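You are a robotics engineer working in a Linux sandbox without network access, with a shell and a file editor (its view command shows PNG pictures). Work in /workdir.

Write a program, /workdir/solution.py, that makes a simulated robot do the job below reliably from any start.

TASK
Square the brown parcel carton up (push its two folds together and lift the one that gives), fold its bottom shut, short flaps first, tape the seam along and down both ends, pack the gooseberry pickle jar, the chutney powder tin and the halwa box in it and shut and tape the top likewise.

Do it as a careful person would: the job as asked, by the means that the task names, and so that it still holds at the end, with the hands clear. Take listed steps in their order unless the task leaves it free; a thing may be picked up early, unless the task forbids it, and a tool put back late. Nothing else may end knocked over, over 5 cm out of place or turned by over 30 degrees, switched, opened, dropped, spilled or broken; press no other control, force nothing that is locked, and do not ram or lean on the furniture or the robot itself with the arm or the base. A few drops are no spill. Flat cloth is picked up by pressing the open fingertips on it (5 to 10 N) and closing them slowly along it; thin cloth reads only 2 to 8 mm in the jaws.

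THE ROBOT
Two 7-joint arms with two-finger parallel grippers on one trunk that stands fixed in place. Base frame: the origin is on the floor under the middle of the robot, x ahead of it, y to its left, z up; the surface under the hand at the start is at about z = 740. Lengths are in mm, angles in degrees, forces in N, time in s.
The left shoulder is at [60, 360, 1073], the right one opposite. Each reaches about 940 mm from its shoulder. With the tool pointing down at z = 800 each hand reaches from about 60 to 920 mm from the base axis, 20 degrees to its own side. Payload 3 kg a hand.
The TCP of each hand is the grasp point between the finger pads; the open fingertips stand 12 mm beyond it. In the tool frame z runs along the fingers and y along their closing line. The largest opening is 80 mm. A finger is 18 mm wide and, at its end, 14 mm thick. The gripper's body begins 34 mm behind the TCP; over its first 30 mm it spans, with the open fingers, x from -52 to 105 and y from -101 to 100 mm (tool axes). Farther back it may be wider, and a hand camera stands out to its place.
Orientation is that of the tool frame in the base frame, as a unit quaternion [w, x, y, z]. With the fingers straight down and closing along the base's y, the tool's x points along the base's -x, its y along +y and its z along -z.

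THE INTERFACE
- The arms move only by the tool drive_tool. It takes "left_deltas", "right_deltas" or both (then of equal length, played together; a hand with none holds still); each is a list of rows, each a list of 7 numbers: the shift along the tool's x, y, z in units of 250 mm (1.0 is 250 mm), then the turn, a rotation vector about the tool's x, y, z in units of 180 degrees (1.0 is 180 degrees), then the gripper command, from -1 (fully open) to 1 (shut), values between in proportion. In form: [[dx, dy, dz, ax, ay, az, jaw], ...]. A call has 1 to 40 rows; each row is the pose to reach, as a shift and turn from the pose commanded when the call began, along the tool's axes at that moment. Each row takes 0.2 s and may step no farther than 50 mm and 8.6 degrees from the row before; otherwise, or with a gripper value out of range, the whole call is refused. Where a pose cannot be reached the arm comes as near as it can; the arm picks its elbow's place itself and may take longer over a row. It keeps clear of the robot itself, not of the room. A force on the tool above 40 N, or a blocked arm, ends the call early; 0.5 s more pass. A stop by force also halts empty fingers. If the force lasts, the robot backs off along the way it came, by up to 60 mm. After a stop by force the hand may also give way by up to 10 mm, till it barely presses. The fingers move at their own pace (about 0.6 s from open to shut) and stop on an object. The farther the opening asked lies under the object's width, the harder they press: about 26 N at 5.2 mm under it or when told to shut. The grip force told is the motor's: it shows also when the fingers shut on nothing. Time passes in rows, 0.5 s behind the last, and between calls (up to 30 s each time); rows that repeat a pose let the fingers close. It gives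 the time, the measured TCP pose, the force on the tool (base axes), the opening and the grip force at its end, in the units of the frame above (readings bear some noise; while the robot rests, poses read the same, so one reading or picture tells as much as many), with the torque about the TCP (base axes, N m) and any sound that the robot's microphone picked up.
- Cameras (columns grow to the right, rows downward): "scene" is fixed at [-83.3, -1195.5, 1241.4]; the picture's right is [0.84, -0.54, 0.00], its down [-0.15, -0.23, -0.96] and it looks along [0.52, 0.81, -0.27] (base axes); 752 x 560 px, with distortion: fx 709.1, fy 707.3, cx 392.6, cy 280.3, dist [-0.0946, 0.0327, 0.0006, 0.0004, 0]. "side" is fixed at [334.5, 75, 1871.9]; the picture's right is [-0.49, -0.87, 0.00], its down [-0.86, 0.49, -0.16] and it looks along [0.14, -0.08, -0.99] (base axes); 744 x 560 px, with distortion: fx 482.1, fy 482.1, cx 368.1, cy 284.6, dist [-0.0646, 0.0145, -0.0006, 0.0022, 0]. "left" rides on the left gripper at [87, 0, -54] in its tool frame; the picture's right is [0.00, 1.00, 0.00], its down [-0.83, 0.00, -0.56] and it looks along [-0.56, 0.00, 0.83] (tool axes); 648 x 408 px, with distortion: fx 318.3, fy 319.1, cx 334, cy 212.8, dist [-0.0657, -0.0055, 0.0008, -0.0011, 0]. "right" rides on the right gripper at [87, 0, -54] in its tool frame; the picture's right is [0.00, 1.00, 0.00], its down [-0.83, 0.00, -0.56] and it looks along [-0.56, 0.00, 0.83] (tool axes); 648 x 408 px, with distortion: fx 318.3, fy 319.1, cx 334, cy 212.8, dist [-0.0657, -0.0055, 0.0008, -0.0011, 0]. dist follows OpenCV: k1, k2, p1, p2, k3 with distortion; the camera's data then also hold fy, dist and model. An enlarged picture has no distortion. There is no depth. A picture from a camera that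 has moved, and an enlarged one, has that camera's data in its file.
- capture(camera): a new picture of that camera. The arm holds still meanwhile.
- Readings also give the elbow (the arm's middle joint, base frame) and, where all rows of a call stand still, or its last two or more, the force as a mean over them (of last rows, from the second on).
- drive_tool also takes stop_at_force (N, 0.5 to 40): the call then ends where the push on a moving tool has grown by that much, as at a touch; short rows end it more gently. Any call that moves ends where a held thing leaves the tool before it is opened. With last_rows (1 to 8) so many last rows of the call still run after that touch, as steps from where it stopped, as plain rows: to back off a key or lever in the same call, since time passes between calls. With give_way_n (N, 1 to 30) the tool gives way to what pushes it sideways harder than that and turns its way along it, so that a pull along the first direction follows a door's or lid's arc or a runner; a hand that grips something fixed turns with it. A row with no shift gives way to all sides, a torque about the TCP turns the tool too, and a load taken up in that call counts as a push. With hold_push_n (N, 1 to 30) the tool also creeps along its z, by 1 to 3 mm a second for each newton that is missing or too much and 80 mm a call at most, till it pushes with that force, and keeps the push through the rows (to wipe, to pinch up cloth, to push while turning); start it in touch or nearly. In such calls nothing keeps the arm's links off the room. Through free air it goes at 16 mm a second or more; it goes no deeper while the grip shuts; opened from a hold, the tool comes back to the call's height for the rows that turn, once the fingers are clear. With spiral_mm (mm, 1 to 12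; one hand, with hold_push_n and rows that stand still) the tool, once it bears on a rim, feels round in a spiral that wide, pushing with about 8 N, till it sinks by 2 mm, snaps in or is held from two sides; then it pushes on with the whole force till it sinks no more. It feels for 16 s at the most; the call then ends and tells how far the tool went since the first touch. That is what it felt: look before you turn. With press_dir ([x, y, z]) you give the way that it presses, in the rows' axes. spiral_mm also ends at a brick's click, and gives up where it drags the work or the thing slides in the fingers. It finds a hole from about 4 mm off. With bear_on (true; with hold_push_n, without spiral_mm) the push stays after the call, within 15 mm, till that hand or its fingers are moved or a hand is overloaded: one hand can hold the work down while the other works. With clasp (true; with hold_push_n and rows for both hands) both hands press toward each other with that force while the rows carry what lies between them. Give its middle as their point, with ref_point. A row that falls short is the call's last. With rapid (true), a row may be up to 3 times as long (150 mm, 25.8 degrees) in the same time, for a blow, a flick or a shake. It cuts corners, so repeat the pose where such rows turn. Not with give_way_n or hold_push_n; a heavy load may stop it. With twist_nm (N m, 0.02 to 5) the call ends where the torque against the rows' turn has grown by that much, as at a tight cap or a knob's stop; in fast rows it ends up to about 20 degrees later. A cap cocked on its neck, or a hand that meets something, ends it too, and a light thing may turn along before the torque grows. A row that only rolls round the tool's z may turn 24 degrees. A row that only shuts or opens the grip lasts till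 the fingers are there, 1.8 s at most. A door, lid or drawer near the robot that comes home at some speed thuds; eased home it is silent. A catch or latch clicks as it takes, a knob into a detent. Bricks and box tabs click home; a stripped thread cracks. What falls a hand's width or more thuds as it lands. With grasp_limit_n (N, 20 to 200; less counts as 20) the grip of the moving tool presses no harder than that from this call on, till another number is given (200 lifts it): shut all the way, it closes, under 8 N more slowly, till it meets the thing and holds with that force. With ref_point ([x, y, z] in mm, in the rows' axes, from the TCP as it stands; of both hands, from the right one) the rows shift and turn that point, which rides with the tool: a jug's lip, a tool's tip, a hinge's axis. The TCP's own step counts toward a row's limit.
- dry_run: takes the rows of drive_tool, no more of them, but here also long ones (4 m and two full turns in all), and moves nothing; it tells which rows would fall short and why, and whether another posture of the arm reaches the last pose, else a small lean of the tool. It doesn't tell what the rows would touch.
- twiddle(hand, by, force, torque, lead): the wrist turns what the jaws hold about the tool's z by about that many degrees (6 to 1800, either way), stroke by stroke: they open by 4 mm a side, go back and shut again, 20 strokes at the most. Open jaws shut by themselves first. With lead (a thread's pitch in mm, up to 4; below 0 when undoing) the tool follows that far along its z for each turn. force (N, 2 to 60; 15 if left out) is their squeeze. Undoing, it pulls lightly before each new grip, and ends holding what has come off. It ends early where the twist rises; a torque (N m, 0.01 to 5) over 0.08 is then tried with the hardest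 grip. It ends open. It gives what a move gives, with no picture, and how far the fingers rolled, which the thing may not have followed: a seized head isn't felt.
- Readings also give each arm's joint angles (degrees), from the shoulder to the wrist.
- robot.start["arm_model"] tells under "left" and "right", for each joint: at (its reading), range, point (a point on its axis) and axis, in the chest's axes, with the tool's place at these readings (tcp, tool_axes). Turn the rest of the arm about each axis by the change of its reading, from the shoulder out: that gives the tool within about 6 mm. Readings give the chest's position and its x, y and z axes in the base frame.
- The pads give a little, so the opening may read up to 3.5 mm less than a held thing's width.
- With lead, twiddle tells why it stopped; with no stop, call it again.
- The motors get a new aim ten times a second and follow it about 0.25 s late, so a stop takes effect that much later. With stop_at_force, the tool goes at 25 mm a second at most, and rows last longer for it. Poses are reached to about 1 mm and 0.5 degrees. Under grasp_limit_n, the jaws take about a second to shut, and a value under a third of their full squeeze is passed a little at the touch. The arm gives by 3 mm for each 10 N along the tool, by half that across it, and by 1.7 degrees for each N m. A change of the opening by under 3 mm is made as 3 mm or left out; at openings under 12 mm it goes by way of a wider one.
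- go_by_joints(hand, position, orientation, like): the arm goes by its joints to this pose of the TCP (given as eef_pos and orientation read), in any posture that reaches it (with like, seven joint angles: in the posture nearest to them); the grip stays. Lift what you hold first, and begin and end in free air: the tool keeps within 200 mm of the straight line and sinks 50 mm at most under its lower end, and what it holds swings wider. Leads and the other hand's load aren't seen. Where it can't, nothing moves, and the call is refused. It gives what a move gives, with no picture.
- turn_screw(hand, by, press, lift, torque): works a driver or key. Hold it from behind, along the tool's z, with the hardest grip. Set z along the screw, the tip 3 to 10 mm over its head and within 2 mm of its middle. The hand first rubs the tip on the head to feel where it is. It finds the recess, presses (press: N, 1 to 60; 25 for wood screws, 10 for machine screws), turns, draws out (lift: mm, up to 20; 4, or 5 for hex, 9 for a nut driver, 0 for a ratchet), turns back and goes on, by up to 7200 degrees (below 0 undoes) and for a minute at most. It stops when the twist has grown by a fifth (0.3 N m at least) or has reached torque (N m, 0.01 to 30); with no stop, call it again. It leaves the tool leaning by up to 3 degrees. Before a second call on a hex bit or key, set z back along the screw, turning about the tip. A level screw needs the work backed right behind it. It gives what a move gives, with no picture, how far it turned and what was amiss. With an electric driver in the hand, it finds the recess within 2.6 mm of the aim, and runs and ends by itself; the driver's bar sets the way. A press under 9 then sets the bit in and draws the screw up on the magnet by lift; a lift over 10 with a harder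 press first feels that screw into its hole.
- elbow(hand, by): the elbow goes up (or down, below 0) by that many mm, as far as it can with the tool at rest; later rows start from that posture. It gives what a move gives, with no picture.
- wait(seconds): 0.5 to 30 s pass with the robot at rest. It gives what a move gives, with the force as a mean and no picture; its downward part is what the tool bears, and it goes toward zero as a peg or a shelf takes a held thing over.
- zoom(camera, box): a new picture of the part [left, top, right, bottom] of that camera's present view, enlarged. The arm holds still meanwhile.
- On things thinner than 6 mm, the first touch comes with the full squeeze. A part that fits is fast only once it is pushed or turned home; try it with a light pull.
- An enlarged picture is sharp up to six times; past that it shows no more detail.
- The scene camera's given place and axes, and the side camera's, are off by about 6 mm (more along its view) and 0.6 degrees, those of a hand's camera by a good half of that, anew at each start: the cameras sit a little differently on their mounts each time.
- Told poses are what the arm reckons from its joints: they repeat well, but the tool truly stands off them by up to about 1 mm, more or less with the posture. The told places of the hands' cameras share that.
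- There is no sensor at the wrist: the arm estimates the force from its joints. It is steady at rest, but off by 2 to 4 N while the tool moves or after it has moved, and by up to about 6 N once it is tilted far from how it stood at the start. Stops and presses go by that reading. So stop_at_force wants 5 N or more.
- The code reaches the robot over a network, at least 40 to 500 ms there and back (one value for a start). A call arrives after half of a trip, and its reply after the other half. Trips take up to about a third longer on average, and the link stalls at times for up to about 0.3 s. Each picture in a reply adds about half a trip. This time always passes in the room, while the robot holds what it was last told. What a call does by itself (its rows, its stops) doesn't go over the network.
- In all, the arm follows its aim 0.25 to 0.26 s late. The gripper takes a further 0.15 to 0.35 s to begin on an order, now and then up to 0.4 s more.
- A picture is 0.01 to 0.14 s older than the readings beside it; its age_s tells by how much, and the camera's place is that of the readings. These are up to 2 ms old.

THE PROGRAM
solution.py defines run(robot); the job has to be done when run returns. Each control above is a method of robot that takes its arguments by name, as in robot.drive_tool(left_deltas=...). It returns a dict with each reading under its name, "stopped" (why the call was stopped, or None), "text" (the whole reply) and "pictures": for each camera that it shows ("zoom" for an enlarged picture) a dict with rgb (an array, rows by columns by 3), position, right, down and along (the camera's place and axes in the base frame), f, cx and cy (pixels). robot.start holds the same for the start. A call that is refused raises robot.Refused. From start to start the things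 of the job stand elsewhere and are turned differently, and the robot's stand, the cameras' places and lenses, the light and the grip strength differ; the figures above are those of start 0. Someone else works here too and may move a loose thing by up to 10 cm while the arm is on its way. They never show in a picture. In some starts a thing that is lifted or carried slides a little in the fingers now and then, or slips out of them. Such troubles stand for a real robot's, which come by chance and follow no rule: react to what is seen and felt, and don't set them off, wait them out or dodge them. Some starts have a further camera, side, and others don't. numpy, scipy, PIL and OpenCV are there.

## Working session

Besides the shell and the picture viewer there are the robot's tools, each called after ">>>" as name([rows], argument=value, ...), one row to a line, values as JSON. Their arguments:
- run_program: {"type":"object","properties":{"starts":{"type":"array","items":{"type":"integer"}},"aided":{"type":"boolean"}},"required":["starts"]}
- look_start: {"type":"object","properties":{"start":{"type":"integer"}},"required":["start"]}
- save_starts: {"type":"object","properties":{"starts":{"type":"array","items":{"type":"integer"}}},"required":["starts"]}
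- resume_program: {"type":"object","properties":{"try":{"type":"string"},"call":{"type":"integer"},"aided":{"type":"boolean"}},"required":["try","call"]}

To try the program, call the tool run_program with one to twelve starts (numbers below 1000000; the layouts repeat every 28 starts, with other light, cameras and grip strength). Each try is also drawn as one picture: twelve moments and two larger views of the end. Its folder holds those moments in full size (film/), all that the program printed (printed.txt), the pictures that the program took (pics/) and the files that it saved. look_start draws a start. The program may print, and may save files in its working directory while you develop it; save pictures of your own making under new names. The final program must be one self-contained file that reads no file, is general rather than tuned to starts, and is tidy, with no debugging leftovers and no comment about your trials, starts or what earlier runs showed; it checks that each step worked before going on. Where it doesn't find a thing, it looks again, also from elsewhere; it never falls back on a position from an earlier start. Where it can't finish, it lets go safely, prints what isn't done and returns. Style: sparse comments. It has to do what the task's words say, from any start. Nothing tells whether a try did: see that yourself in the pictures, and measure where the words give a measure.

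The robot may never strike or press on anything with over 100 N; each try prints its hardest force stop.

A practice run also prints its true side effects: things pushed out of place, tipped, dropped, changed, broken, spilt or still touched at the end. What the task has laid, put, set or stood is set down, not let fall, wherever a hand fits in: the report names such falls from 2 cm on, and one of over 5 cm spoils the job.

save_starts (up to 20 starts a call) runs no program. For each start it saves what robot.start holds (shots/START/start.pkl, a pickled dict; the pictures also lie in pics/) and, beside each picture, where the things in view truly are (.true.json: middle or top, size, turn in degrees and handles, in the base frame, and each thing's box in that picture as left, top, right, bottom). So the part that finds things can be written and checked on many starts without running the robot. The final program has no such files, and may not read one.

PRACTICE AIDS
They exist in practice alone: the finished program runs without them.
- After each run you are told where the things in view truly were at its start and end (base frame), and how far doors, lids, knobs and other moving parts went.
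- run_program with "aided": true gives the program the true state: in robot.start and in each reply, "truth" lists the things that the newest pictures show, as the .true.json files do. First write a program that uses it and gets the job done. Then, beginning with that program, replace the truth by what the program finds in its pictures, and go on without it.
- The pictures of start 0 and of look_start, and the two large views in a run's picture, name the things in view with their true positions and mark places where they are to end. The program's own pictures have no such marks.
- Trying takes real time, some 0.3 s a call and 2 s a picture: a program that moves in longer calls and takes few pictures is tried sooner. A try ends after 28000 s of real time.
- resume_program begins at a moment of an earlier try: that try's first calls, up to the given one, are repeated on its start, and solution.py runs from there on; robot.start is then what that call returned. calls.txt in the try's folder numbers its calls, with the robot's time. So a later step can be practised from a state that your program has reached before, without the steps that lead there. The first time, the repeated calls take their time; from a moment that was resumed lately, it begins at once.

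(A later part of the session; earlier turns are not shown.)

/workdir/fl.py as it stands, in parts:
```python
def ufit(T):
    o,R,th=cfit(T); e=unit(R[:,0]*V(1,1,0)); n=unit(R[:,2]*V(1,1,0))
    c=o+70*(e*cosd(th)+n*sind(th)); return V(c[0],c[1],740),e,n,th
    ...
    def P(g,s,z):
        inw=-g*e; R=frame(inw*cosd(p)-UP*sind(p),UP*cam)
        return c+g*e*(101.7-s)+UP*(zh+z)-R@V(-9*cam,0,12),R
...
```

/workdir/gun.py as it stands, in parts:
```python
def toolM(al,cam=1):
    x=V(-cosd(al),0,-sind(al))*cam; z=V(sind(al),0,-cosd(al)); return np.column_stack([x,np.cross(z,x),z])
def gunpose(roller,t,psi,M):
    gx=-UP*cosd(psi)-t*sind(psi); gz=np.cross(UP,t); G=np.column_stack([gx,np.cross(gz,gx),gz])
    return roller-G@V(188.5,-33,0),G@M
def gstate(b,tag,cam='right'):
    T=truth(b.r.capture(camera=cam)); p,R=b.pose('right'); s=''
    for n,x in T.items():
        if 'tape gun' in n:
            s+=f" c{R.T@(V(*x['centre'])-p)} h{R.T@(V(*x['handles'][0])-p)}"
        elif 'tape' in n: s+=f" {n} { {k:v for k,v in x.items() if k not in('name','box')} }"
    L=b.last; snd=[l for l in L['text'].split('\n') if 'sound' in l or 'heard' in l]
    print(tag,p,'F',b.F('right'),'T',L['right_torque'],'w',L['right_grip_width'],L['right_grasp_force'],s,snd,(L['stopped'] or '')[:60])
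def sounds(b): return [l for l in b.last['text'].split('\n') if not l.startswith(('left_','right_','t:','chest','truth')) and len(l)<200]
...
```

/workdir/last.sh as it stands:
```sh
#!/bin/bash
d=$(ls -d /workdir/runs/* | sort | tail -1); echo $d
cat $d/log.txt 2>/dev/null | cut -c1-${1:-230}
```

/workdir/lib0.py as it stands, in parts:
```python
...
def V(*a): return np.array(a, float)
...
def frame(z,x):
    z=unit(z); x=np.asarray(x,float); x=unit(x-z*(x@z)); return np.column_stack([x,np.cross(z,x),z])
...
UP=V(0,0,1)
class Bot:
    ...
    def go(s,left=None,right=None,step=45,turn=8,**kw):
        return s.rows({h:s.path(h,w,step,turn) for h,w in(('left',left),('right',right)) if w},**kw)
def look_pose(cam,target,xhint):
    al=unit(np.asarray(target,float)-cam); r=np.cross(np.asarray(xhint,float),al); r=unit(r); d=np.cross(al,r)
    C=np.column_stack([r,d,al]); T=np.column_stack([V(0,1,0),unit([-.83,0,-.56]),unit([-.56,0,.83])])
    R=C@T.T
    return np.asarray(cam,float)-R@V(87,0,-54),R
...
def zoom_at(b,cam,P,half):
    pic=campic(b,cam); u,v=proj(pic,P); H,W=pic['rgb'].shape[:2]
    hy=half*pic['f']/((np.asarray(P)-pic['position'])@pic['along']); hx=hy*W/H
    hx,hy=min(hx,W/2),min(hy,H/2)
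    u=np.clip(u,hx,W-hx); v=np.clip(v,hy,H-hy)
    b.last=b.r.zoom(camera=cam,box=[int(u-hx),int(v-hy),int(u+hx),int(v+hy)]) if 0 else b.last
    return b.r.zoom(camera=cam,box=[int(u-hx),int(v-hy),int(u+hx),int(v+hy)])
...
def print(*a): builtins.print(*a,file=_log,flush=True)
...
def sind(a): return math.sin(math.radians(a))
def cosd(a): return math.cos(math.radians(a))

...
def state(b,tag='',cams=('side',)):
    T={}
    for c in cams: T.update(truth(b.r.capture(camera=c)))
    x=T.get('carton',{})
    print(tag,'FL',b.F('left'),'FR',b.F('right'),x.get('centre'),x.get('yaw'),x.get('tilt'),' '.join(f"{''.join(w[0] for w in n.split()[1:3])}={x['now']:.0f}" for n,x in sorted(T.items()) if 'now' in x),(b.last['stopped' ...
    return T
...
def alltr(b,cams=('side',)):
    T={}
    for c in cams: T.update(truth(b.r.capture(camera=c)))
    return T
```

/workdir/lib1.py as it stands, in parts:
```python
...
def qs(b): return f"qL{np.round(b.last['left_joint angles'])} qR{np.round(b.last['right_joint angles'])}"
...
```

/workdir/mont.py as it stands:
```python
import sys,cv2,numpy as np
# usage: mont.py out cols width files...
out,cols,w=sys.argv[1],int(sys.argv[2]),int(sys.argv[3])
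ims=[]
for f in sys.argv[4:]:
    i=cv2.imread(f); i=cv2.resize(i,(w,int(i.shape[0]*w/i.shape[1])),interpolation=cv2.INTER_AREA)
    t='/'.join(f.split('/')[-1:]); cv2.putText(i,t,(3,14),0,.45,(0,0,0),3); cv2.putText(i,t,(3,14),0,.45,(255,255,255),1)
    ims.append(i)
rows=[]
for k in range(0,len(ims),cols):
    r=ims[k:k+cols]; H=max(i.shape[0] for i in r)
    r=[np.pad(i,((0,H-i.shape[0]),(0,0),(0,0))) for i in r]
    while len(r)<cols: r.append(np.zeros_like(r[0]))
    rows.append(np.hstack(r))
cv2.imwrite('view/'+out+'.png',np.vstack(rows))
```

View /workdir/view/a.png

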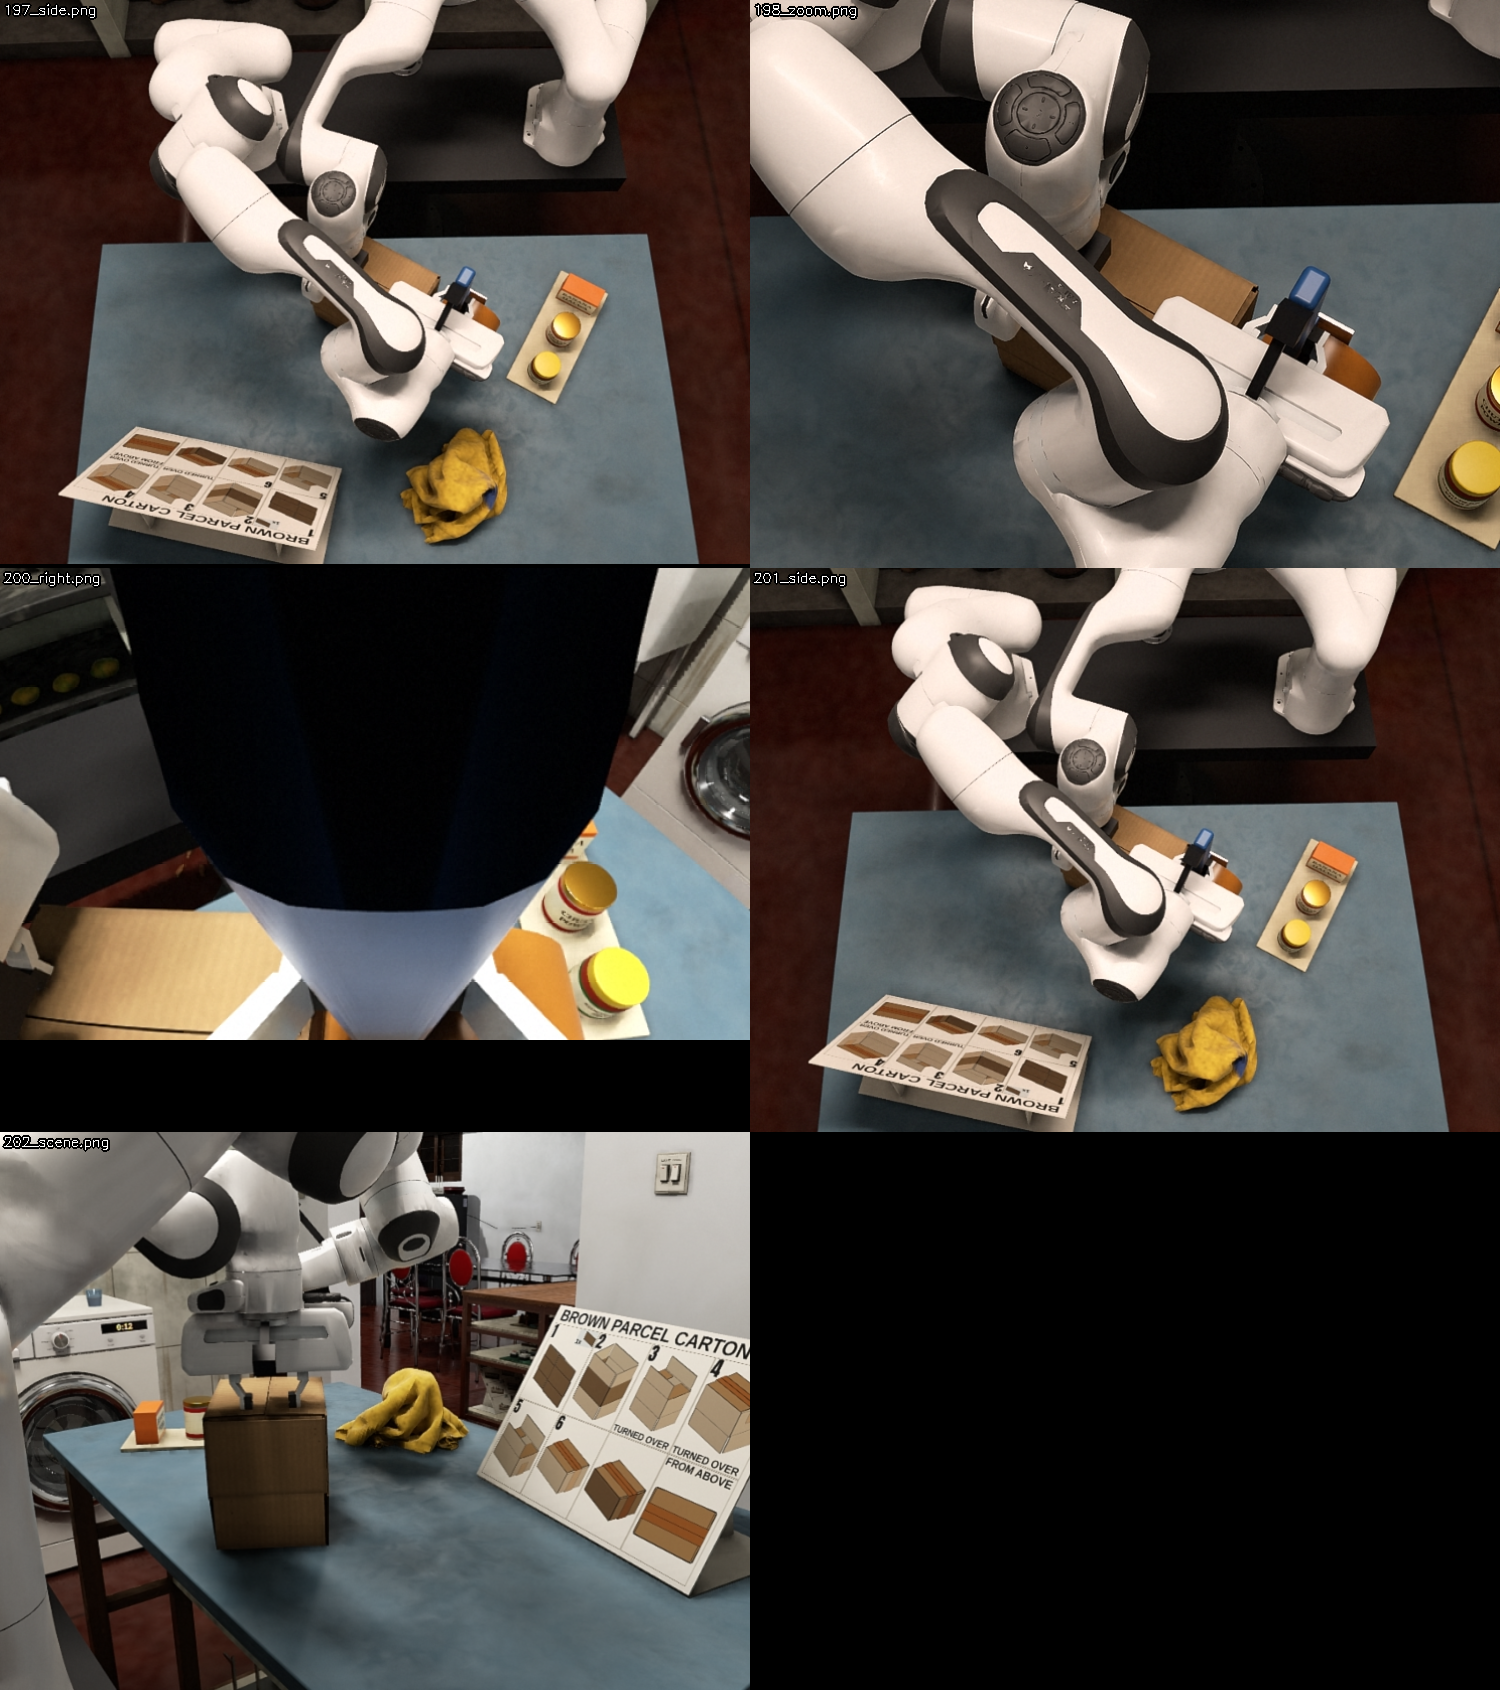

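```bash
cd /workdir && cat > exp3.py <<'EOF'
def run(robot):
    b=Bot(robot); c,e,n,th=ufit(alltr(b)); print(c,e,n,th)
    M=toolM(18); G=lambda s,z,ps,y=0:gunpose(c+e*s+n*y+UP*(174+z),e,ps,M)
    def arc(s0,a0,a1,r,p0,p1,k=6): return [G(s0+r*sind(a),r*cosd(a),p) for a,p in zip(np.linspace(a0,a1,k),np.linspace(p0,p1,k))]
    b.go(right=[G(-107,-55,0)],step=3); gstate(b,'press'); state(b,'press')
    b.go(right=[G(-107,-25,0)],step=6); gstate(b,'up'); state(b,'up'); print(sounds(b))
    b.go(right=[G(-107,0,0)]+arc(-98,-90,0,9,0,0),step=6); gstate(b,'corner'); state(b,'corner'); print(sounds(b))
    b.go(right=[G(-60,8,0)],step=6); gstate(b,'top'); state(b,'top'); print(sounds(b))
    zoom_at(b,'side',c+UP*174-e*80,120)
    zoom_at(b,'scene',c+UP*200-e*80,100)
EOF
cat lib0.py kin.py lib1.py cl.py fl.py gun.py exp3.py > solution.py
```

```text
(no output)
```

>>> resume_program(try="035_start21", call=168, aided=true)

```text
start 21: the program ran to its end; ended at 230 s after 16 calls; force stops 0; side effects: parcel back bottom is still touched; parcel front bottom is still touched; parcel gun is still touched; picture: runs/036_start21/film.png
truly, at the start (base frame, mm): brown parcel carton middle [490.0, -10.0, 742.0], turned -90.0 degrees; gooseberry pickle jar middle [606.0, 249.0, 782.0], turned 59.0 degrees; brown parcel carton inside top [445.0, -10.0, 813.0], turned -90.0 degrees; chutney powder tin middle [529.0, 295.0, 783.0], turned 59.0 degrees; halwa box middle [452.0, 341.0, 778.0], turned 59.0 degrees; brown parcel carton back wall middle [490.0, -150.0, 751.0], turned to 178.0 degrees (shut 90.0, open 0.0); brown parcel carton left wall middle [490.0, 20.0, 748.0], turned to 2.0 degrees (shut 90.0, open 0.0); brown parcel carton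 back bottom flap middle [404.0, -150.0, 751.0], turned to 0.0 degrees (shut 90.0, open 0.0); brown parcel carton right wall middle [490.0, -180.0, 744.0], turned to 2.0 degrees (shut 90.0, open 0.0); brown parcel carton front bottom flap middle [404.0, -10.0, 742.0], turned to 0.0 degrees (shut 90.0, open 0.0); brown parcel carton back top flap middle [576.0, -150.0, 751.0], turned to 0.0 degrees (shut 90.0, open 0.0); brown parcel carton left bottom flap middle [408.0, 20.0, 748.0], turned to 0.0 degrees (shut 90.0, open 0.0); brown parcel carton front top flap middle [576.0, -10.0, 742.0], turned to 0.0 degrees (shut 90.0, open 0.0); brown parcel carton right bottom flap middle [408.0, -180.0, 744.0], turned to -0.0 degrees (shut 90.0, open 0.0); brown parcel carton left top flap middle [572.0, 20.0, 748.0], turned to 0.0 degrees (shut 90.0, open 0.0); food board middle [529.0, 295.0, 744.0], turned 59.0 degrees
truly, at the end (base frame, mm): brown parcel carton middle [404.0, -47.0, 861.0], turned -122.0 degrees; gooseberry pickle jar middle [606.0, 249.0, 782.0], turned 59.0 degrees; brown parcel carton inside top [465.0, -85.0, 906.0], turned -122.0 degrees; chutney powder tin middle [529.0, 295.0, 783.0], turned 59.0 degrees; halwa box middle [452.0, 341.0, 778.0], turned 59.0 degrees; brown parcel carton right bottom flap middle [430.0, -143.0, 908.0], turned to 90.0 degrees (shut 90.0, open 0.0); brown parcel carton right wall middle [411.0, -173.0, 861.0], turned to 88.7 degrees (shut 90.0, open 0.0); blue tape gun middle [522.0, 7.0, 1065.0], turned -123.0 degrees; brown parcel carton back bottom flap middle [494.0, -107.0, 912.0], turned to 90.3 degrees (shut 90.0, open 0.0); brown parcel carton front bottom flap middle [434.0, -66.0, 912.0], turned to 90.3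 degrees (shut 90.0, open 0.0); brown parcel carton back wall middle [524.0, -125.0, 861.0], turned to 91.3 degrees (shut 90.0, open 0.0); brown parcel carton left bottom flap middle [498.0, -30.0, 908.0], turned to 90.0 degrees (shut 90.0, open 0.0); brown parcel carton right top flap middle [410.0, -173.0, 779.0], turned to 0.0 degrees (shut 90.0, open 0.0); brown parcel carton back top flap middle [523.0, -125.0, 775.0], turned to 1.9 degrees (shut 90.0, open 0.0); brown parcel carton front top flap middle [406.0, -49.0, 775.0], turned to 3.9 degrees (shut 90.0, open 0.0); brown parcel carton left wall middle [518.0, 0.0, 861.0], turned to 88.7 degrees (shut 90.0, open 0.0)
truly, parts that move: brown parcel carton back wall turns from 90 (shut) to 0 (open) degrees: 178 at the start, 91.3 to 178 on the way, 91.3 at the end; brown parcel carton left wall turns from 90 (shut) to 0 (open) degrees: 2 at the start, 2 to 88.7 on the way, 88.7 at the end; brown parcel carton back bottom flap turns from 90 (shut) to 0 (open) degrees: 0 at the start, 0 to 90.3 on the way, 90.3 at the end; brown parcel carton right wall turns from 90 (shut) to 0 (open) degrees: 2 at the start, 2 to 88.7 on the way, 88.7 at the end; brown parcel carton front bottom flap turns from 90 (shut) to 0 (open) degrees: 0 at the start, 0 to 90.3 on the way, 90.3 at the end; brown parcel carton back top flap turns from 90 (shut) to 0 (open) degrees: 0 at the start, 0 to 2 on the way, 1.9 at the end; brown parcel carton left bottom flap turns from 90 (shut) to 0 (open) degrees: 0 at the start, 0 to 90 on the way, 90 at the end; brown parcel carton front top flap turns from 90 (shut) to 0 (open) degrees: 0 at the start, 0 to 4.4 on the way, 3.9 at the end
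```

```bash
cd /workdir && ./last.sh 260 | grep -v "^left_\|^right_"; d=$(ls -d runs/* | tail -1); tail -3 $d/calls.txt; python mont.py a 2 600 $(ls $d/pics/*zoom.png | tail -2)
```

```text
/workdir/runs/036_start21
[463.9 -86.  740. ] [-0.5 -0.9 -0. ] [ 0.9 -0.5  0. ] 88.6
press [ 537.9   33.1 1048.2] F [ 1.9  4.8 -5.3] T [0.66, -0.2, 0.64] w 22.8 20.5  c[-44.   19.5  14.4] h[ 44.5  -2.1 -14.7] [] 
press FL [ 0.8 -1.3  8.1] FR [ 1.9  4.8 -5.3] [404.0, -47.0, 861.0] -122.0 90 bb=88 bt=2 bw=91 fb=89 ft=4 lb=90 lw=89 rb=90 rt=0 rw=89 
up [ 537.7   32.9 1077.3] F [ 1.6  2.5 -9.3] T [0.89, 0.06, 0.5] w 22.8 19.8  c[-42.8  19.4  14.9] h[ 44.6  -2.5 -13.9] [] 
up FL [ 0.6 -1.8  8.1] FR [ 1.6  2.5 -9.3] [404.0, -47.0, 861.0] -122.0 90 bb=88 bt=2 bw=91 fb=89 ft=4 lb=90 lw=89 rb=90 rt=0 rw=89 
["right joints allow a turn about the tool's z of: [60.0, -310.0]", 'stops so far: 1, the hardest at 40 N']
corner [ 533.4   25.9 1113.8] F [ 1.9  2.5 -1.1] T [0.56, -0.17, 0.5] w 22.4 19.8  c[-44.1  18.5  15.4] h[ 43.9  -1.3 -14.3] ['heard: rip'] 
corner FL [ 0.6 -1.4  7.3] FR [ 1.9  2.5 -1.1] [404.0, -47.0, 861.0] -122.0 90 bb=89 bt=2 bw=91 fb=90 ft=4 lb=90 lw=89 rb=90 rt=0 rw=89 
["right joints allow a turn about the tool's z of: [50.0, -310.0]", 'heard: rip', 'stops so far: 1, the hardest at 40 N']
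top [ 513.9   -7.2 1112.8] F [0.1 2.5 2.2] T [-0.05, 0.02, 0.71] w 22.0 20.5  c[-44.9  17.5  15.2] h[ 44.1  -0.  -13.7] ['heard: rip'] 
top FL [ 1.5 -1.   7.2] FR [0.1 2.5 2.2] [404.0, -47.0, 861.0] -122.0 90 bb=90 bt=2 bw=91 fb=90 ft=4 lb=90 lw=89 rb=90 rt=0 rw=89 
["right joints allow a turn about the tool's z of: [60.0, -310.0]", 'heard: rip', 'stops so far: 1, the hardest at 40 N']
182 229.6 s capture
183 229.7 s zoom
184 229.9 s zoom
```

View /workdir/view/a.png

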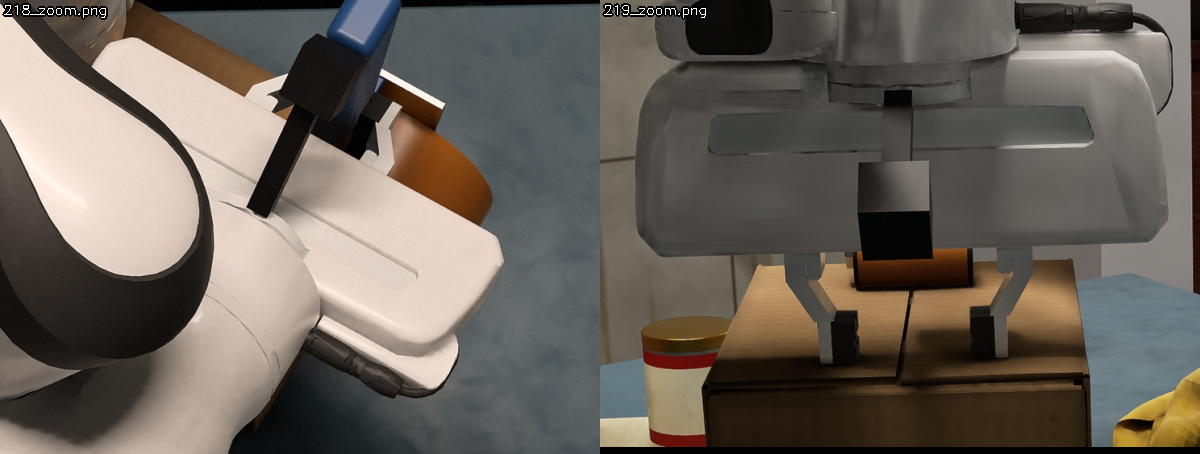

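```bash
cd /workdir && cat > exp3.py <<'EOF'
def run(robot):
    b=Bot(robot); c,e,n,th=ufit(alltr(b)); print(c,e,n,th)
    M=toolM(18); G=lambda s,z,ps,y=0:gunpose(c+e*s+n*y+UP*(174+z),e,ps,M)
    def arc(s0,a0,a1,r,p0,p1,k=6): return [G(s0+r*sind(a),r*cosd(a),p) for a,p in zip(np.linspace(a0,a1,k),np.linspace(p0,p1,k))]
    R=frame(-UP,e); P=lambda s,z,y=0:(c+e*s+n*y+UP*(174+z+12),R)
    b.go(left=[P(70,15),P(70,25,-100),P(-20,50,-170)],step=20); state(b,'left off'); print(qs(b))
    b.go(right=[G(20,8,10)],step=10); gstate(b,'top'); state(b,'top')
    b.go(right=[G(85,8,25)],step=10); gstate(b,'top'); T=state(b,'top'); print([k for k in T if 'carton' not in k or 'tape' in k]); print(qs(b))
    zoom_at(b,'side',c+UP*174,150)
    b.go(left=[P(-60,25,-100),P(-60,15)],step=20); b.go(left=[P(-60,-2)],step=5); state(b,'hold');print(qs(b))
    zoom_at(b,'scene',c+UP*200+e*80,120)
EOF
cat lib0.py kin.py lib1.py cl.py fl.py gun.py exp3.py > solution.py
```

```text
(no output)
```

>>> resume_program(try="036_start21", call=184, aided=true)

```text
start 21: the program ran to its end; ended at 245 s after 16 calls; force stops 0; side effects: parcel back bottom is still touched; parcel front bottom is still touched; parcel gun is still touched; picture: runs/037_start21/film.png
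truly, at the start (base frame, mm): brown parcel carton middle [490.0, -10.0, 742.0], turned -90.0 degrees; gooseberry pickle jar middle [606.0, 249.0, 782.0], turned 59.0 degrees; brown parcel carton inside top [445.0, -10.0, 813.0], turned -90.0 degrees; chutney powder tin middle [529.0, 295.0, 783.0], turned 59.0 degrees; halwa box middle [452.0, 341.0, 778.0], turned 59.0 degrees; brown parcel carton back wall middle [490.0, -150.0, 751.0], turned to 178.0 degrees (shut 90.0, open 0.0); brown parcel carton left wall middle [490.0, 20.0, 748.0], turned to 2.0 degrees (shut 90.0, open 0.0); brown parcel carton back bottom flap middle [404.0, -150.0, 751.0], turned to 0.0 degrees (shut 90.0, open 0.0); brown parcel carton right wall middle [490.0, -180.0, 744.0], turned to 2.0 degrees (shut 90.0, open 0.0); brown parcel carton front bottom flap middle [404.0, -10.0, 742.0], turned to 0.0 degrees (shut 90.0, open 0.0); brown parcel carton back top flap middle [576.0, -150.0, 751.0], turned to 0.0 degrees (shut 90.0, open 0.0); brown parcel carton left bottom flap middle [408.0, 20.0, 748.0], turned to 0.0 degrees (shut 90.0, open 0.0); brown parcel carton front top flap middle [576.0, -10.0, 742.0], turned to 0.0 degrees (shut 90.0, open 0.0); brown parcel carton right bottom flap middle [408.0, -180.0, 744.0], turned to -0.0 degrees (shut 90.0, open 0.0); brown parcel carton left top flap middle [572.0, 20.0, 748.0], turned to 0.0 degrees (shut 90.0, open 0.0); food board middle [529.0, 295.0, 744.0], turned 59.0 degrees
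truly, at the end (base frame, mm): brown parcel carton middle [405.0, -48.0, 861.0], turned -122.0 degrees; gooseberry pickle jar middle [606.0, 249.0, 782.0], turned 59.0 degrees; brown parcel carton inside top [466.0, -86.0, 906.0], turned -122.0 degrees; chutney powder tin middle [529.0, 295.0, 783.0], turned 59.0 degrees; halwa box middle [452.0, 341.0, 778.0], turned 59.0 degrees; brown parcel carton left bottom flap middle [499.0, -30.0, 908.0], turned to 90.0 degrees (shut 90.0, open 0.0); brown parcel carton front bottom flap middle [435.0, -67.0, 912.0], turned to 90.3 degrees (shut 90.0, open 0.0); blue tape gun middle [421.0, -178.0, 1073.0], turned 24.0 degrees; brown parcel carton back bottom flap middle [495.0, -107.0, 912.0], turned to 90.3 degrees (shut 90.0, open 0.0); brown parcel carton left wall middle [519.0, 0.0, 861.0], turned to 88.7 degrees (shut 90.0, open 0.0); brown parcel carton back wall middle [526.0, -126.0, 861.0], turned to 91.3 degrees (shut 90.0, open 0.0); brown parcel carton right bottom flap middle [431.0, -144.0, 908.0], turned to 90.0 degrees (shut 90.0, open 0.0); brown parcel carton left top flap middle [519.0, 0.0, 779.0], turned to -0.0 degrees (shut 90.0, open 0.0); brown parcel carton right wall middle [412.0, -174.0, 861.0], turned to 88.7 degrees (shut 90.0, open 0.0); brown parcel carton front top flap middle [406.0, -49.0, 775.0], turned to 2.0 degrees (shut 90.0, open 0.0); brown parcel carton back top flap middle [524.0, -125.0, 775.0], turned to 2.8 degrees (shut 90.0, open 0.0)
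truly, parts that move: brown parcel carton back wall turns from 90 (shut) to 0 (open) degrees: 178 at the start, 91.3 to 178 on the way, 91.3 at the end; brown parcel carton left wall turns from 90 (shut) to 0 (open) degrees: 2 at the start, 2 to 88.7 on the way, 88.7 at the end; brown parcel carton back bottom flap turns from 90 (shut) to 0 (open) degrees: 0 at the start, 0 to 90.4 on the way, 90.3 at the end; brown parcel carton right wall turns from 90 (shut) to 0 (open) degrees: 2 at the start, 2 to 88.7 on the way, 88.7 at the end; brown parcel carton front bottom flap turns from 90 (shut) to 0 (open) degrees: 0 at the start, 0 to 90.4 on the way, 90.3 at the end; brown parcel carton back top flap turns from 90 (shut) to 0 (open) degrees: 0 at the start, 0 to 2.9 on the way, 2.8 at the end; brown parcel carton left bottom flap turns from 90 (shut) to 0 (open) degrees: 0 at the start, 0 to 90 on the way, 90 at the end; brown parcel carton front top flap turns from 90 (shut) to 0 (open) degrees: 0 at the start, 0 to 4.3 on the way, 2 at the end
```

```bash
cd /workdir && ./last.sh 260 | grep -v "^left_\|^right_"; d=$(ls -d runs/* | tail -1); tail -3 $d/calls.txt; python mont.py a 2 600 $(ls $d/pics/*zoom.png | tail -2)
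```

```text
/workdir/runs/037_start21
[463.8 -86.  740. ] [-0.5 -0.9  0. ] [ 0.9 -0.5 -0. ] 88.7
left off FL [ 1.8 -2.1 -0.7] FR [-0.1  1.1  3. ] [404.0, -47.0, 861.0] -122.0 90 bb=90 bw=91 fb=90 ft=4 lb=90 lt=-0 lw=89 rb=90 rt=0 rw=89 
qL[-28. -50.  76. 143.  55.  66.  70.] qR[-17.  37.  49.  88.  36. 102.  63.]
top [ 453.  -102.2 1116.8] F [ 1.5  3.4 15.9] T [0.78, -0.03, 0.67] w 22.0 19.9  c[-44.8  17.4  14.5] h[ 43.9  -0.3 -14.2] ['heard: rip, rip'] 
top FL [ 0.1 -0.6  1. ] FR [ 1.5  3.4 15.9] [404.0, -47.0, 861.0] -122.0 90 bb=90 bw=91 fb=90 ft=4 lb=90 lt=-0 lw=89 rb=90 rt=0 rw=89 
top [ 392.2 -200.5 1105.2] F [0.3 2.5 0.1] T [0.51, -0.06, 0.67] w 22.8 19.4  c[-42.   20.   14.9] h[ 45.4  -2.3 -14.6] ['heard: rip, rip, rip'] 
top FL [ 0.7 -1.4  0.7] FR [0.3 2.5 0.1] [404.0, -48.0, 861.0] -122.0 90 bb=90 bw=91 fb=90 ft=3 lb=90 lt=-0 lw=89 rb=90 rt=0 rw=89 
['gooseberry pickle jar', 'chutney powder tin', 'halwa box', 'blue tape gun']
qL[-28. -50.  76. 143.  55.  66.  70.] qR[-48.  -1.  48. 127.  44. 116.   8.]
hold FL [0.3 0.6 9.5] FR [-0.2  0.4 -1.8] [405.0, -48.0, 861.0] -122.0 90 bb=90 bt=3 bw=91 fb=90 ft=2 lb=90 lt=-0 lw=89 rb=90 rw=89 
qL[-72. -50. 105. 114.  55.  64.  66.] qR[-48.  -1.  49. 127.  44. 116.   8.]
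198 244.5 s capture
199 244.7 s capture
200 244.8 s zoom
```

View /workdir/view/a.png

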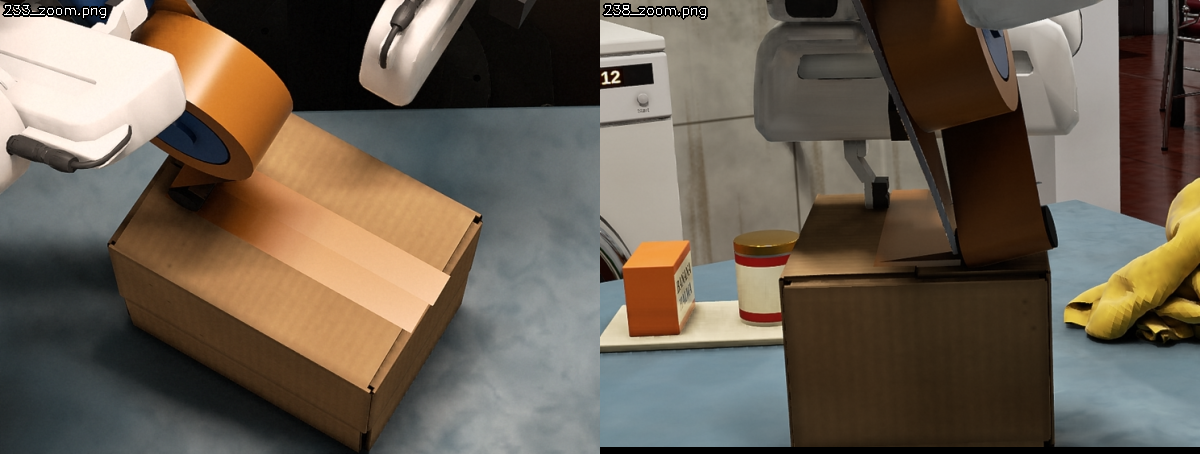

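```bash
cd /workdir && tail -12 runs/037_start21/calls.txt | tr '\n' ';'; cat > exp3.py <<'EOF'
def run(robot):
    b=Bot(robot); c,e,n,th=ufit(alltr(b)); print(c,e,n,th)
    M=toolM(18); G=lambda s,z,ps,y=0:gunpose(c+e*s+n*y+UP*(174+z),e,ps,M)
    def arc(s0,a0,a1,r,p0,p1,k=6): return [G(s0+r*sind(a),r*cosd(a),p) for a,p in zip(np.linspace(a0,a1,k),np.linspace(p0,p1,k))]
    R=frame(-UP*cosd(12)+e*sind(12),e); P=lambda s,z,y=0:(c+e*s+n*y+UP*(174+z+2)-R@V(0,0,12),R)
    b.go(right=[G(95,10,45)],step=10,turn=5); gstate(b,'top'); state(b,'top')
    b.go(left=[P(-70,25,-130),P(-70,15)],step=20); b.go(left=[P(-70,-3)],step=5); state(b,'hold');print(qs(b)); gstate(b,'hold')
    b.go(right=arc(100,0,90,10,45,60),step=6,turn=4); gstate(b,'corner'); state(b,'corner'); print(qs(b))
    zoom_at(b,'scene',c+UP*170+e*100,90)
    b.go(right=[G(110,-30,60)],step=6); gstate(b,'down'); state(b,'down')
    b.go(right=[G(110,-60,60)],step=6); gstate(b,'down'); state(b,'down'); print(qs(b))
    zoom_at(b,'scene',c+UP*150+e*100,90)
EOF
cat lib0.py kin.py lib1.py cl.py fl.py gun.py exp3.py > solution.py
```

```text
189 236.5 s capture;190 236.6 s capture;191 239.7 s drive_tool;192 239.8 s capture;193 239.9 s capture;194 240.1 s capture;195 240.2 s zoom;196 243.0 s drive_tool;197 244.4 s drive_tool;198 244.5 s capture;199 244.7 s capture;200 244.8 s zoom;
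```

>>> resume_program(try="037_start21", call=194, aided=true)

```text
start 21: the program ran to its end; ended at 255 s after 20 calls; force stops 0; side effects: parcel back bottom is still touched; parcel front bottom is still touched; parcel gun is still touched; picture: runs/038_start21/film.png
truly, at the start (base frame, mm): brown parcel carton middle [490.0, -10.0, 742.0], turned -90.0 degrees; gooseberry pickle jar middle [606.0, 249.0, 782.0], turned 59.0 degrees; brown parcel carton inside top [445.0, -10.0, 813.0], turned -90.0 degrees; chutney powder tin middle [529.0, 295.0, 783.0], turned 59.0 degrees; halwa box middle [452.0, 341.0, 778.0], turned 59.0 degrees; brown parcel carton back wall middle [490.0, -150.0, 751.0], turned to 178.0 degrees (shut 90.0, open 0.0); brown parcel carton left wall middle [490.0, 20.0, 748.0], turned to 2.0 degrees (shut 90.0, open 0.0); brown parcel carton back bottom flap middle [404.0, -150.0, 751.0], turned to 0.0 degrees (shut 90.0, open 0.0); brown parcel carton right wall middle [490.0, -180.0, 744.0], turned to 2.0 degrees (shut 90.0, open 0.0); brown parcel carton front bottom flap middle [404.0, -10.0, 742.0], turned to 0.0 degrees (shut 90.0, open 0.0); brown parcel carton back top flap middle [576.0, -150.0, 751.0], turned to 0.0 degrees (shut 90.0, open 0.0); brown parcel carton left bottom flap middle [408.0, 20.0, 748.0], turned to 0.0 degrees (shut 90.0, open 0.0); brown parcel carton front top flap middle [576.0, -10.0, 742.0], turned to 0.0 degrees (shut 90.0, open 0.0); brown parcel carton right bottom flap middle [408.0, -180.0, 744.0], turned to -0.0 degrees (shut 90.0, open 0.0); brown parcel carton left top flap middle [572.0, 20.0, 748.0], turned to 0.0 degrees (shut 90.0, open 0.0); food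 board middle [529.0, 295.0, 744.0], turned 59.0 degrees
truly, at the end (base frame, mm): brown parcel carton middle [405.0, -48.0, 861.0], turned -122.0 degrees; gooseberry pickle jar middle [606.0, 249.0, 782.0], turned 59.0 degrees; brown parcel carton inside top [466.0, -86.0, 906.0], turned -122.0 degrees; chutney powder tin middle [529.0, 295.0, 783.0], turned 59.0 degrees; halwa box middle [452.0, 341.0, 778.0], turned 59.0 degrees; brown parcel carton left bottom flap middle [499.0, -30.0, 908.0], turned to 90.0 degrees (shut 90.0, open 0.0); brown parcel carton left wall middle [519.0, 0.0, 861.0], turned to 88.7 degrees (shut 90.0, open 0.0); blue tape gun middle [353.0, -266.0, 968.0], turned 58.0 degrees; brown parcel carton front bottom flap middle [435.0, -67.0, 912.0], turned to 90.3 degrees (shut 90.0, open 0.0); brown parcel carton back bottom flap middle [495.0, -107.0, 912.0], turned to 90.3 degrees (shut 90.0, open 0.0); brown parcel carton back wall middle [526.0, -126.0, 861.0], turned to 91.3 degrees (shut 90.0, open 0.0); brown parcel carton right bottom flap middle [431.0, -144.0, 908.0], turned to 90.0 degrees (shut 90.0, open 0.0); brown parcel carton left top flap middle [519.0, 0.0, 779.0], turned to -0.0 degrees (shut 90.0, open 0.0); brown parcel carton front top flap middle [406.0, -49.0, 775.0], turned to 2.8 degrees (shut 90.0, open 0.0); brown parcel carton back top flap middle [524.0, -125.0, 775.0], turned to 2.8 degrees (shut 90.0, open 0.0); brown parcel carton right wall middle [412.0, -174.0, 862.0], turned to 88.7 degrees (shut 90.0, open 0.0)
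truly, parts that move: brown parcel carton back wall turns from 90 (shut) to 0 (open) degrees: 178 at the start, 91.3 to 178 on the way, 91.3 at the end; brown parcel carton left wall turns from 90 (shut) to 0 (open) degrees: 2 at the start, 2 to 88.7 on the way, 88.7 at the end; brown parcel carton back bottom flap turns from 90 (shut) to 0 (open) degrees: 0 at the start, 0 to 90.4 on the way, 90.3 at the end; brown parcel carton right wall turns from 90 (shut) to 0 (open) degrees: 2 at the start, 2 to 88.7 on the way, 88.7 at the end; brown parcel carton front bottom flap turns from 90 (shut) to 0 (open) degrees: 0 at the start, 0 to 90.4 on the way, 90.3 at the end; brown parcel carton back top flap turns from 90 (shut) to 0 (open) degrees: 0 at the start, 0 to 2.9 on the way, 2.8 at the end; brown parcel carton left bottom flap turns from 90 (shut) to 0 (open) degrees: 0 at the start, 0 to 90 on the way, 90 at the end; brown parcel carton front top flap turns from 90 (shut) to 0 (open) degrees: 0 at the start, 0 to 3.9 on the way, 2.8 at the end
```

```bash
cd /workdir && ./last.sh 260 | grep -v "^left_\|^right_"; d=$(ls -d runs/* | tail -1); tail -3 $d/calls.txt; python mont.py a 2 600 $(ls $d/pics/*zoom.png | tail -2)
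```

```text
/workdir/runs/038_start21
[464.4 -86.7 740. ] [-0.5 -0.9 -0. ] [ 0.9 -0.5 -0. ] 88.7
top [ 356.4 -261.5 1081.1] F [0.8 1.2 2.7] T [0.48, -0.13, 0.54] w 22.0 20.5  c[-43.2  17.6  14.9] h[ 44.6  -0.6 -14.5] ['heard: rip'] 
top FL [-0.4  0.7 -1. ] FR [0.8 1.2 2.7] [404.0, -48.0, 861.0] -122.0 90 bb=90 bw=91 fb=90 ft=3 lb=90 lt=-0 lw=89 rb=90 rt=0 rw=89 
hold FL [-0.5  1.3  8.3] FR [1.  1.4 1. ] [404.0, -48.0, 861.0] -122.0 90 bb=90 bt=3 bw=91 fb=90 ft=3 lb=90 lt=-0 lw=89 rb=90 rw=89 
qL[-78. -43. 108. 115.  60.  65.  59.] qR[-51.  -5.  42. 135.  40. 119. -19.]
hold [ 356.5 -261.4 1081. ] F [1.  1.4 1. ] T [0.56, -0.27, 0.51] w 22.0 20.0  c[-43.   17.6  14.9] h[ 44.7  -0.7 -14.6] [] 
corner [ 328.8 -306.8 1037.2] F [-1.3  0.7 -3.7] T [0.01, 0.22, 0.5] w 22.0 20.1  c[-44.2  17.3  14.8] h[ 45.4   0.3 -14.1] [] 
corner FL [-0.4  0.7  9. ] FR [-1.3  0.7 -3.7] [405.0, -48.0, 861.0] -122.0 90 bb=90 bt=3 bw=91 fb=90 ft=3 lb=90 lt=-0 lw=89 rb=90 rw=89 
qL[-78. -43. 108. 115.  60.  65.  59.] qR[-53.  -1.  37. 140.  34. 116. -39.]
down [ 328.5 -306.9 1007.6] F [ 0.4  2.1 -3.7] T [-0.11, -0.02, 0.7] w 22.0 20.0  c[-42.9  17.2  14.5] h[ 45.    0.1 -14.1] [] 
down FL [-0.2  0.9  9.2] FR [ 0.4  2.1 -3.7] [405.0, -48.0, 861.0] -122.0 90 bb=90 bt=3 bw=91 fb=90 ft=3 lb=90 lt=-0 lw=89 rb=90 rw=89 
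down [ 328.  -307.   977.1] F [-0.3  0.3 -3.2] T [-0.1, 0.0, 0.46] w 22.0 20.1  c[-43.6  16.7  14.4] h[ 45.5   0.7 -13.9] [] 
down FL [ 0.9 -0.4  8.7] FR [-0.3  0.3 -3.2] [405.0, -48.0, 861.0] -122.0 90 bb=90 bt=3 bw=91 fb=90 ft=3 lb=90 lt=-0 lw=89 rb=90 rw=89 
qL[-78. -43. 108. 115.  60.  65.  59.] qR[-57.   9.  41. 142.  31. 105. -40.]
212 255.1 s capture
213 255.2 s capture
214 255.4 s zoom
```

View /workdir/view/a.png

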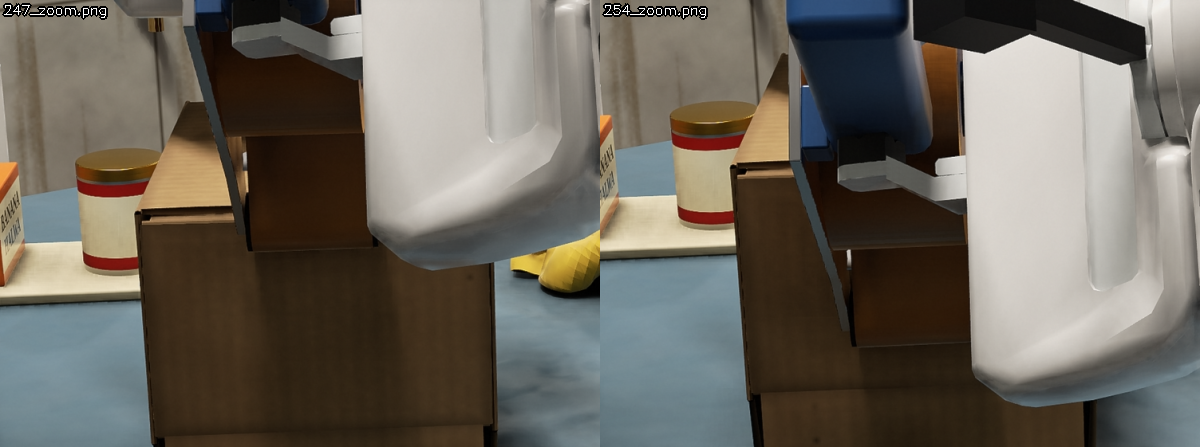

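```bash
cd /workdir && cat > exp3.py <<'EOF'
def run(robot):
    b=Bot(robot); c,e,n,th=ufit(alltr(b)); print(c,e,n,th)
    M=toolM(18); G=lambda s,z,ps,y=0:gunpose(c+e*s+n*y+UP*(174+z),e,ps,M)
    b.go(right=[G(125,-60,60)],step=6); gstate(b,'off'); state(b,'off')
    b.go(right=[G(150,-60,60)],step=6); gstate(b,'off'); state(b,'off')
    b.go(left=[(b.cmd['left'][0]+UP*30,),(b.cmd['left'][0]+UP*30-n*180,)]); state(b,'left off')
    b.go(left=[look_pose(c-n*230+e*130+UP*260,c+e*110+UP*150,UP)]); print(qs(b))
    zoom_at(b,'left',c+UP*150+e*110,90)
    zoom_at(b,'side',c+UP*150+e*50,120)
EOF
cat lib0.py kin.py lib1.py cl.py fl.py gun.py exp3.py > solution.py
```

```text
(no output)
```

>>> resume_program(try="038_start21", call=214, aided=true)

```text
start 21: the program ran to its end; ended at 264 s after 14 calls; force stops 0; side effects: parcel gun is still touched; picture: runs/039_start21/film.png
truly, at the start (base frame, mm): brown parcel carton middle [490.0, -10.0, 742.0], turned -90.0 degrees; gooseberry pickle jar middle [606.0, 249.0, 782.0], turned 59.0 degrees; brown parcel carton inside top [445.0, -10.0, 813.0], turned -90.0 degrees; chutney powder tin middle [529.0, 295.0, 783.0], turned 59.0 degrees; halwa box middle [452.0, 341.0, 778.0], turned 59.0 degrees; brown parcel carton back wall middle [490.0, -150.0, 751.0], turned to 178.0 degrees (shut 90.0, open 0.0); brown parcel carton left wall middle [490.0, 20.0, 748.0], turned to 2.0 degrees (shut 90.0, open 0.0); brown parcel carton back bottom flap middle [404.0, -150.0, 751.0], turned to 0.0 degrees (shut 90.0, open 0.0); brown parcel carton right wall middle [490.0, -180.0, 744.0], turned to 2.0 degrees (shut 90.0, open 0.0); brown parcel carton front bottom flap middle [404.0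, -10.0, 742.0], turned to 0.0 degrees (shut 90.0, open 0.0); brown parcel carton back top flap middle [576.0, -150.0, 751.0], turned to 0.0 degrees (shut 90.0, open 0.0); brown parcel carton left bottom flap middle [408.0, 20.0, 748.0], turned to 0.0 degrees (shut 90.0, open 0.0); brown parcel carton front top flap middle [576.0, -10.0, 742.0], turned to 0.0 degrees (shut 90.0, open 0.0); brown parcel carton right bottom flap middle [408.0, -180.0, 744.0], turned to -0.0 degrees (shut 90.0, open 0.0); brown parcel carton left top flap middle [572.0, 20.0, 748.0], turned to 0.0 degrees (shut 90.0, open 0.0); food board middle [529.0, 295.0, 744.0], turned 59.0 degrees
truly, at the end (base frame, mm): brown parcel carton middle [404.0, -47.0, 861.0], turned -122.0 degrees; gooseberry pickle jar middle [606.0, 249.0, 782.0], turned 59.0 degrees; brown parcel carton inside top [465.0, -85.0, 906.0], turned -122.0 degrees; chutney powder tin middle [529.0, 295.0, 783.0], turned 59.0 degrees; halwa box middle [452.0, 341.0, 778.0], turned 59.0 degrees; blue tape gun middle [335.0, -298.0, 968.0], turned 59.0 degrees; brown parcel carton right bottom flap middle [430.0, -143.0, 908.0], turned to 90.0 degrees (shut 90.0, open 0.0); brown parcel carton front bottom flap middle [434.0, -66.0, 912.0], turned to 90.3 degrees (shut 90.0, open 0.0); brown parcel carton right wall middle [411.0, -173.0, 861.0], turned to 88.7 degrees (shut 90.0, open 0.0); brown parcel carton back bottom flap middle [494.0, -107.0, 912.0], turned to 90.3 degrees (shut 90.0, open 0.0); brown parcel carton left bottom flap middle [498.0, -30.0, 908.0], turned to 90.0 degrees (shut 90.0, open 0.0); brown parcel carton right top flap middle [411.0, -173.0, 779.0], turned to 0.0 degrees (shut 90.0, open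 0.0); brown parcel carton front top flap middle [405.0, -48.0, 775.0], turned to 1.6 degrees (shut 90.0, open 0.0); brown parcel carton back wall middle [525.0, -125.0, 861.0], turned to 91.3 degrees (shut 90.0, open 0.0); brown parcel carton left wall middle [518.0, 0.0, 861.0], turned to 88.7 degrees (shut 90.0, open 0.0); brown parcel carton back top flap middle [524.0, -125.0, 775.0], turned to 1.7 degrees (shut 90.0, open 0.0)
truly, parts that move: brown parcel carton back wall turns from 90 (shut) to 0 (open) degrees: 178 at the start, 91.3 to 178 on the way, 91.3 at the end; brown parcel carton left wall turns from 90 (shut) to 0 (open) degrees: 2 at the start, 2 to 88.7 on the way, 88.7 at the end; brown parcel carton back bottom flap turns from 90 (shut) to 0 (open) degrees: 0 at the start, 0 to 90.3 on the way, 90.3 at the end; brown parcel carton right wall turns from 90 (shut) to 0 (open) degrees: 2 at the start, 2 to 88.7 on the way, 88.7 at the end; brown parcel carton front bottom flap turns from 90 (shut) to 0 (open) degrees: 0 at the start, 0 to 90.3 on the way, 90.3 at the end; brown parcel carton back top flap turns from 90 (shut) to 0 (open) degrees: 0 at the start, 0 to 2.9 on the way, 1.7 at the end; brown parcel carton left bottom flap turns from 90 (shut) to 0 (open) degrees: 0 at the start, 0 to 90 on the way, 90 at the end; brown parcel carton front top flap turns from 90 (shut) to 0 (open) degrees: 0 at the start, 0 to 3.4 on the way, 1.6 at the end
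```

```bash
cd /workdir && ./last.sh 260 | grep -v "^left_\|^right_"; d=$(ls -d runs/* | tail -1); tail -3 $d/calls.txt; python mont.py a 2 600 $(ls $d/pics/*zoom.png | tail -2)
```

```text
/workdir/runs/039_start21
[465.1 -86.9 740. ] [-0.5 -0.9  0. ] [ 0.9 -0.5  0. ] 88.7
off [ 322.7 -318.7  976.8] F [ 1.   3.  -3.6] T [0.06, 0.07, 0.6] w 22.0 20.5  c[-43.8  17.7  14.5] h[ 45.1   0.6 -14. ] [] 
off FL [ 1.8 -0.8  8.5] FR [ 1.   3.  -3.6] [405.0, -48.0, 861.0] -122.0 90 bb=90 bt=3 bw=91 fb=90 ft=3 lb=90 lt=-0 lw=89 rb=90 rw=89 
off [ 309.8 -339.7  976.9] F [ 1.1  1.8 -4.9] T [0.0, 0.15, 0.7] w 22.0 19.9  c[-43.8  17.5  14.6] h[ 45.1   0.5 -14. ] [] 
off FL [ 2.2 -0.8  7.7] FR [ 1.1  1.8 -4.9] [405.0, -48.0, 861.0] -122.0 90 bb=90 bt=3 bw=91 fb=90 ft=3 lb=90 lt=-0 lw=89 rb=90 rw=89 
left off FL [ 0.5 -0.3 -0.4] FR [ 0.3  0.5 -4.6] [404.0, -47.0, 861.0] -122.0 90 bb=90 bw=91 fb=90 ft=2 lb=90 lt=-0 lw=89 rb=90 rt=0 rw=89 
qL[-19. -46.  90. 139.  54.  28.   7.] qR[-59.   8.  39. 142.  26. 107. -43.]
226 264.0 s zoom
227 264.1 s capture
228 264.3 s zoom
```

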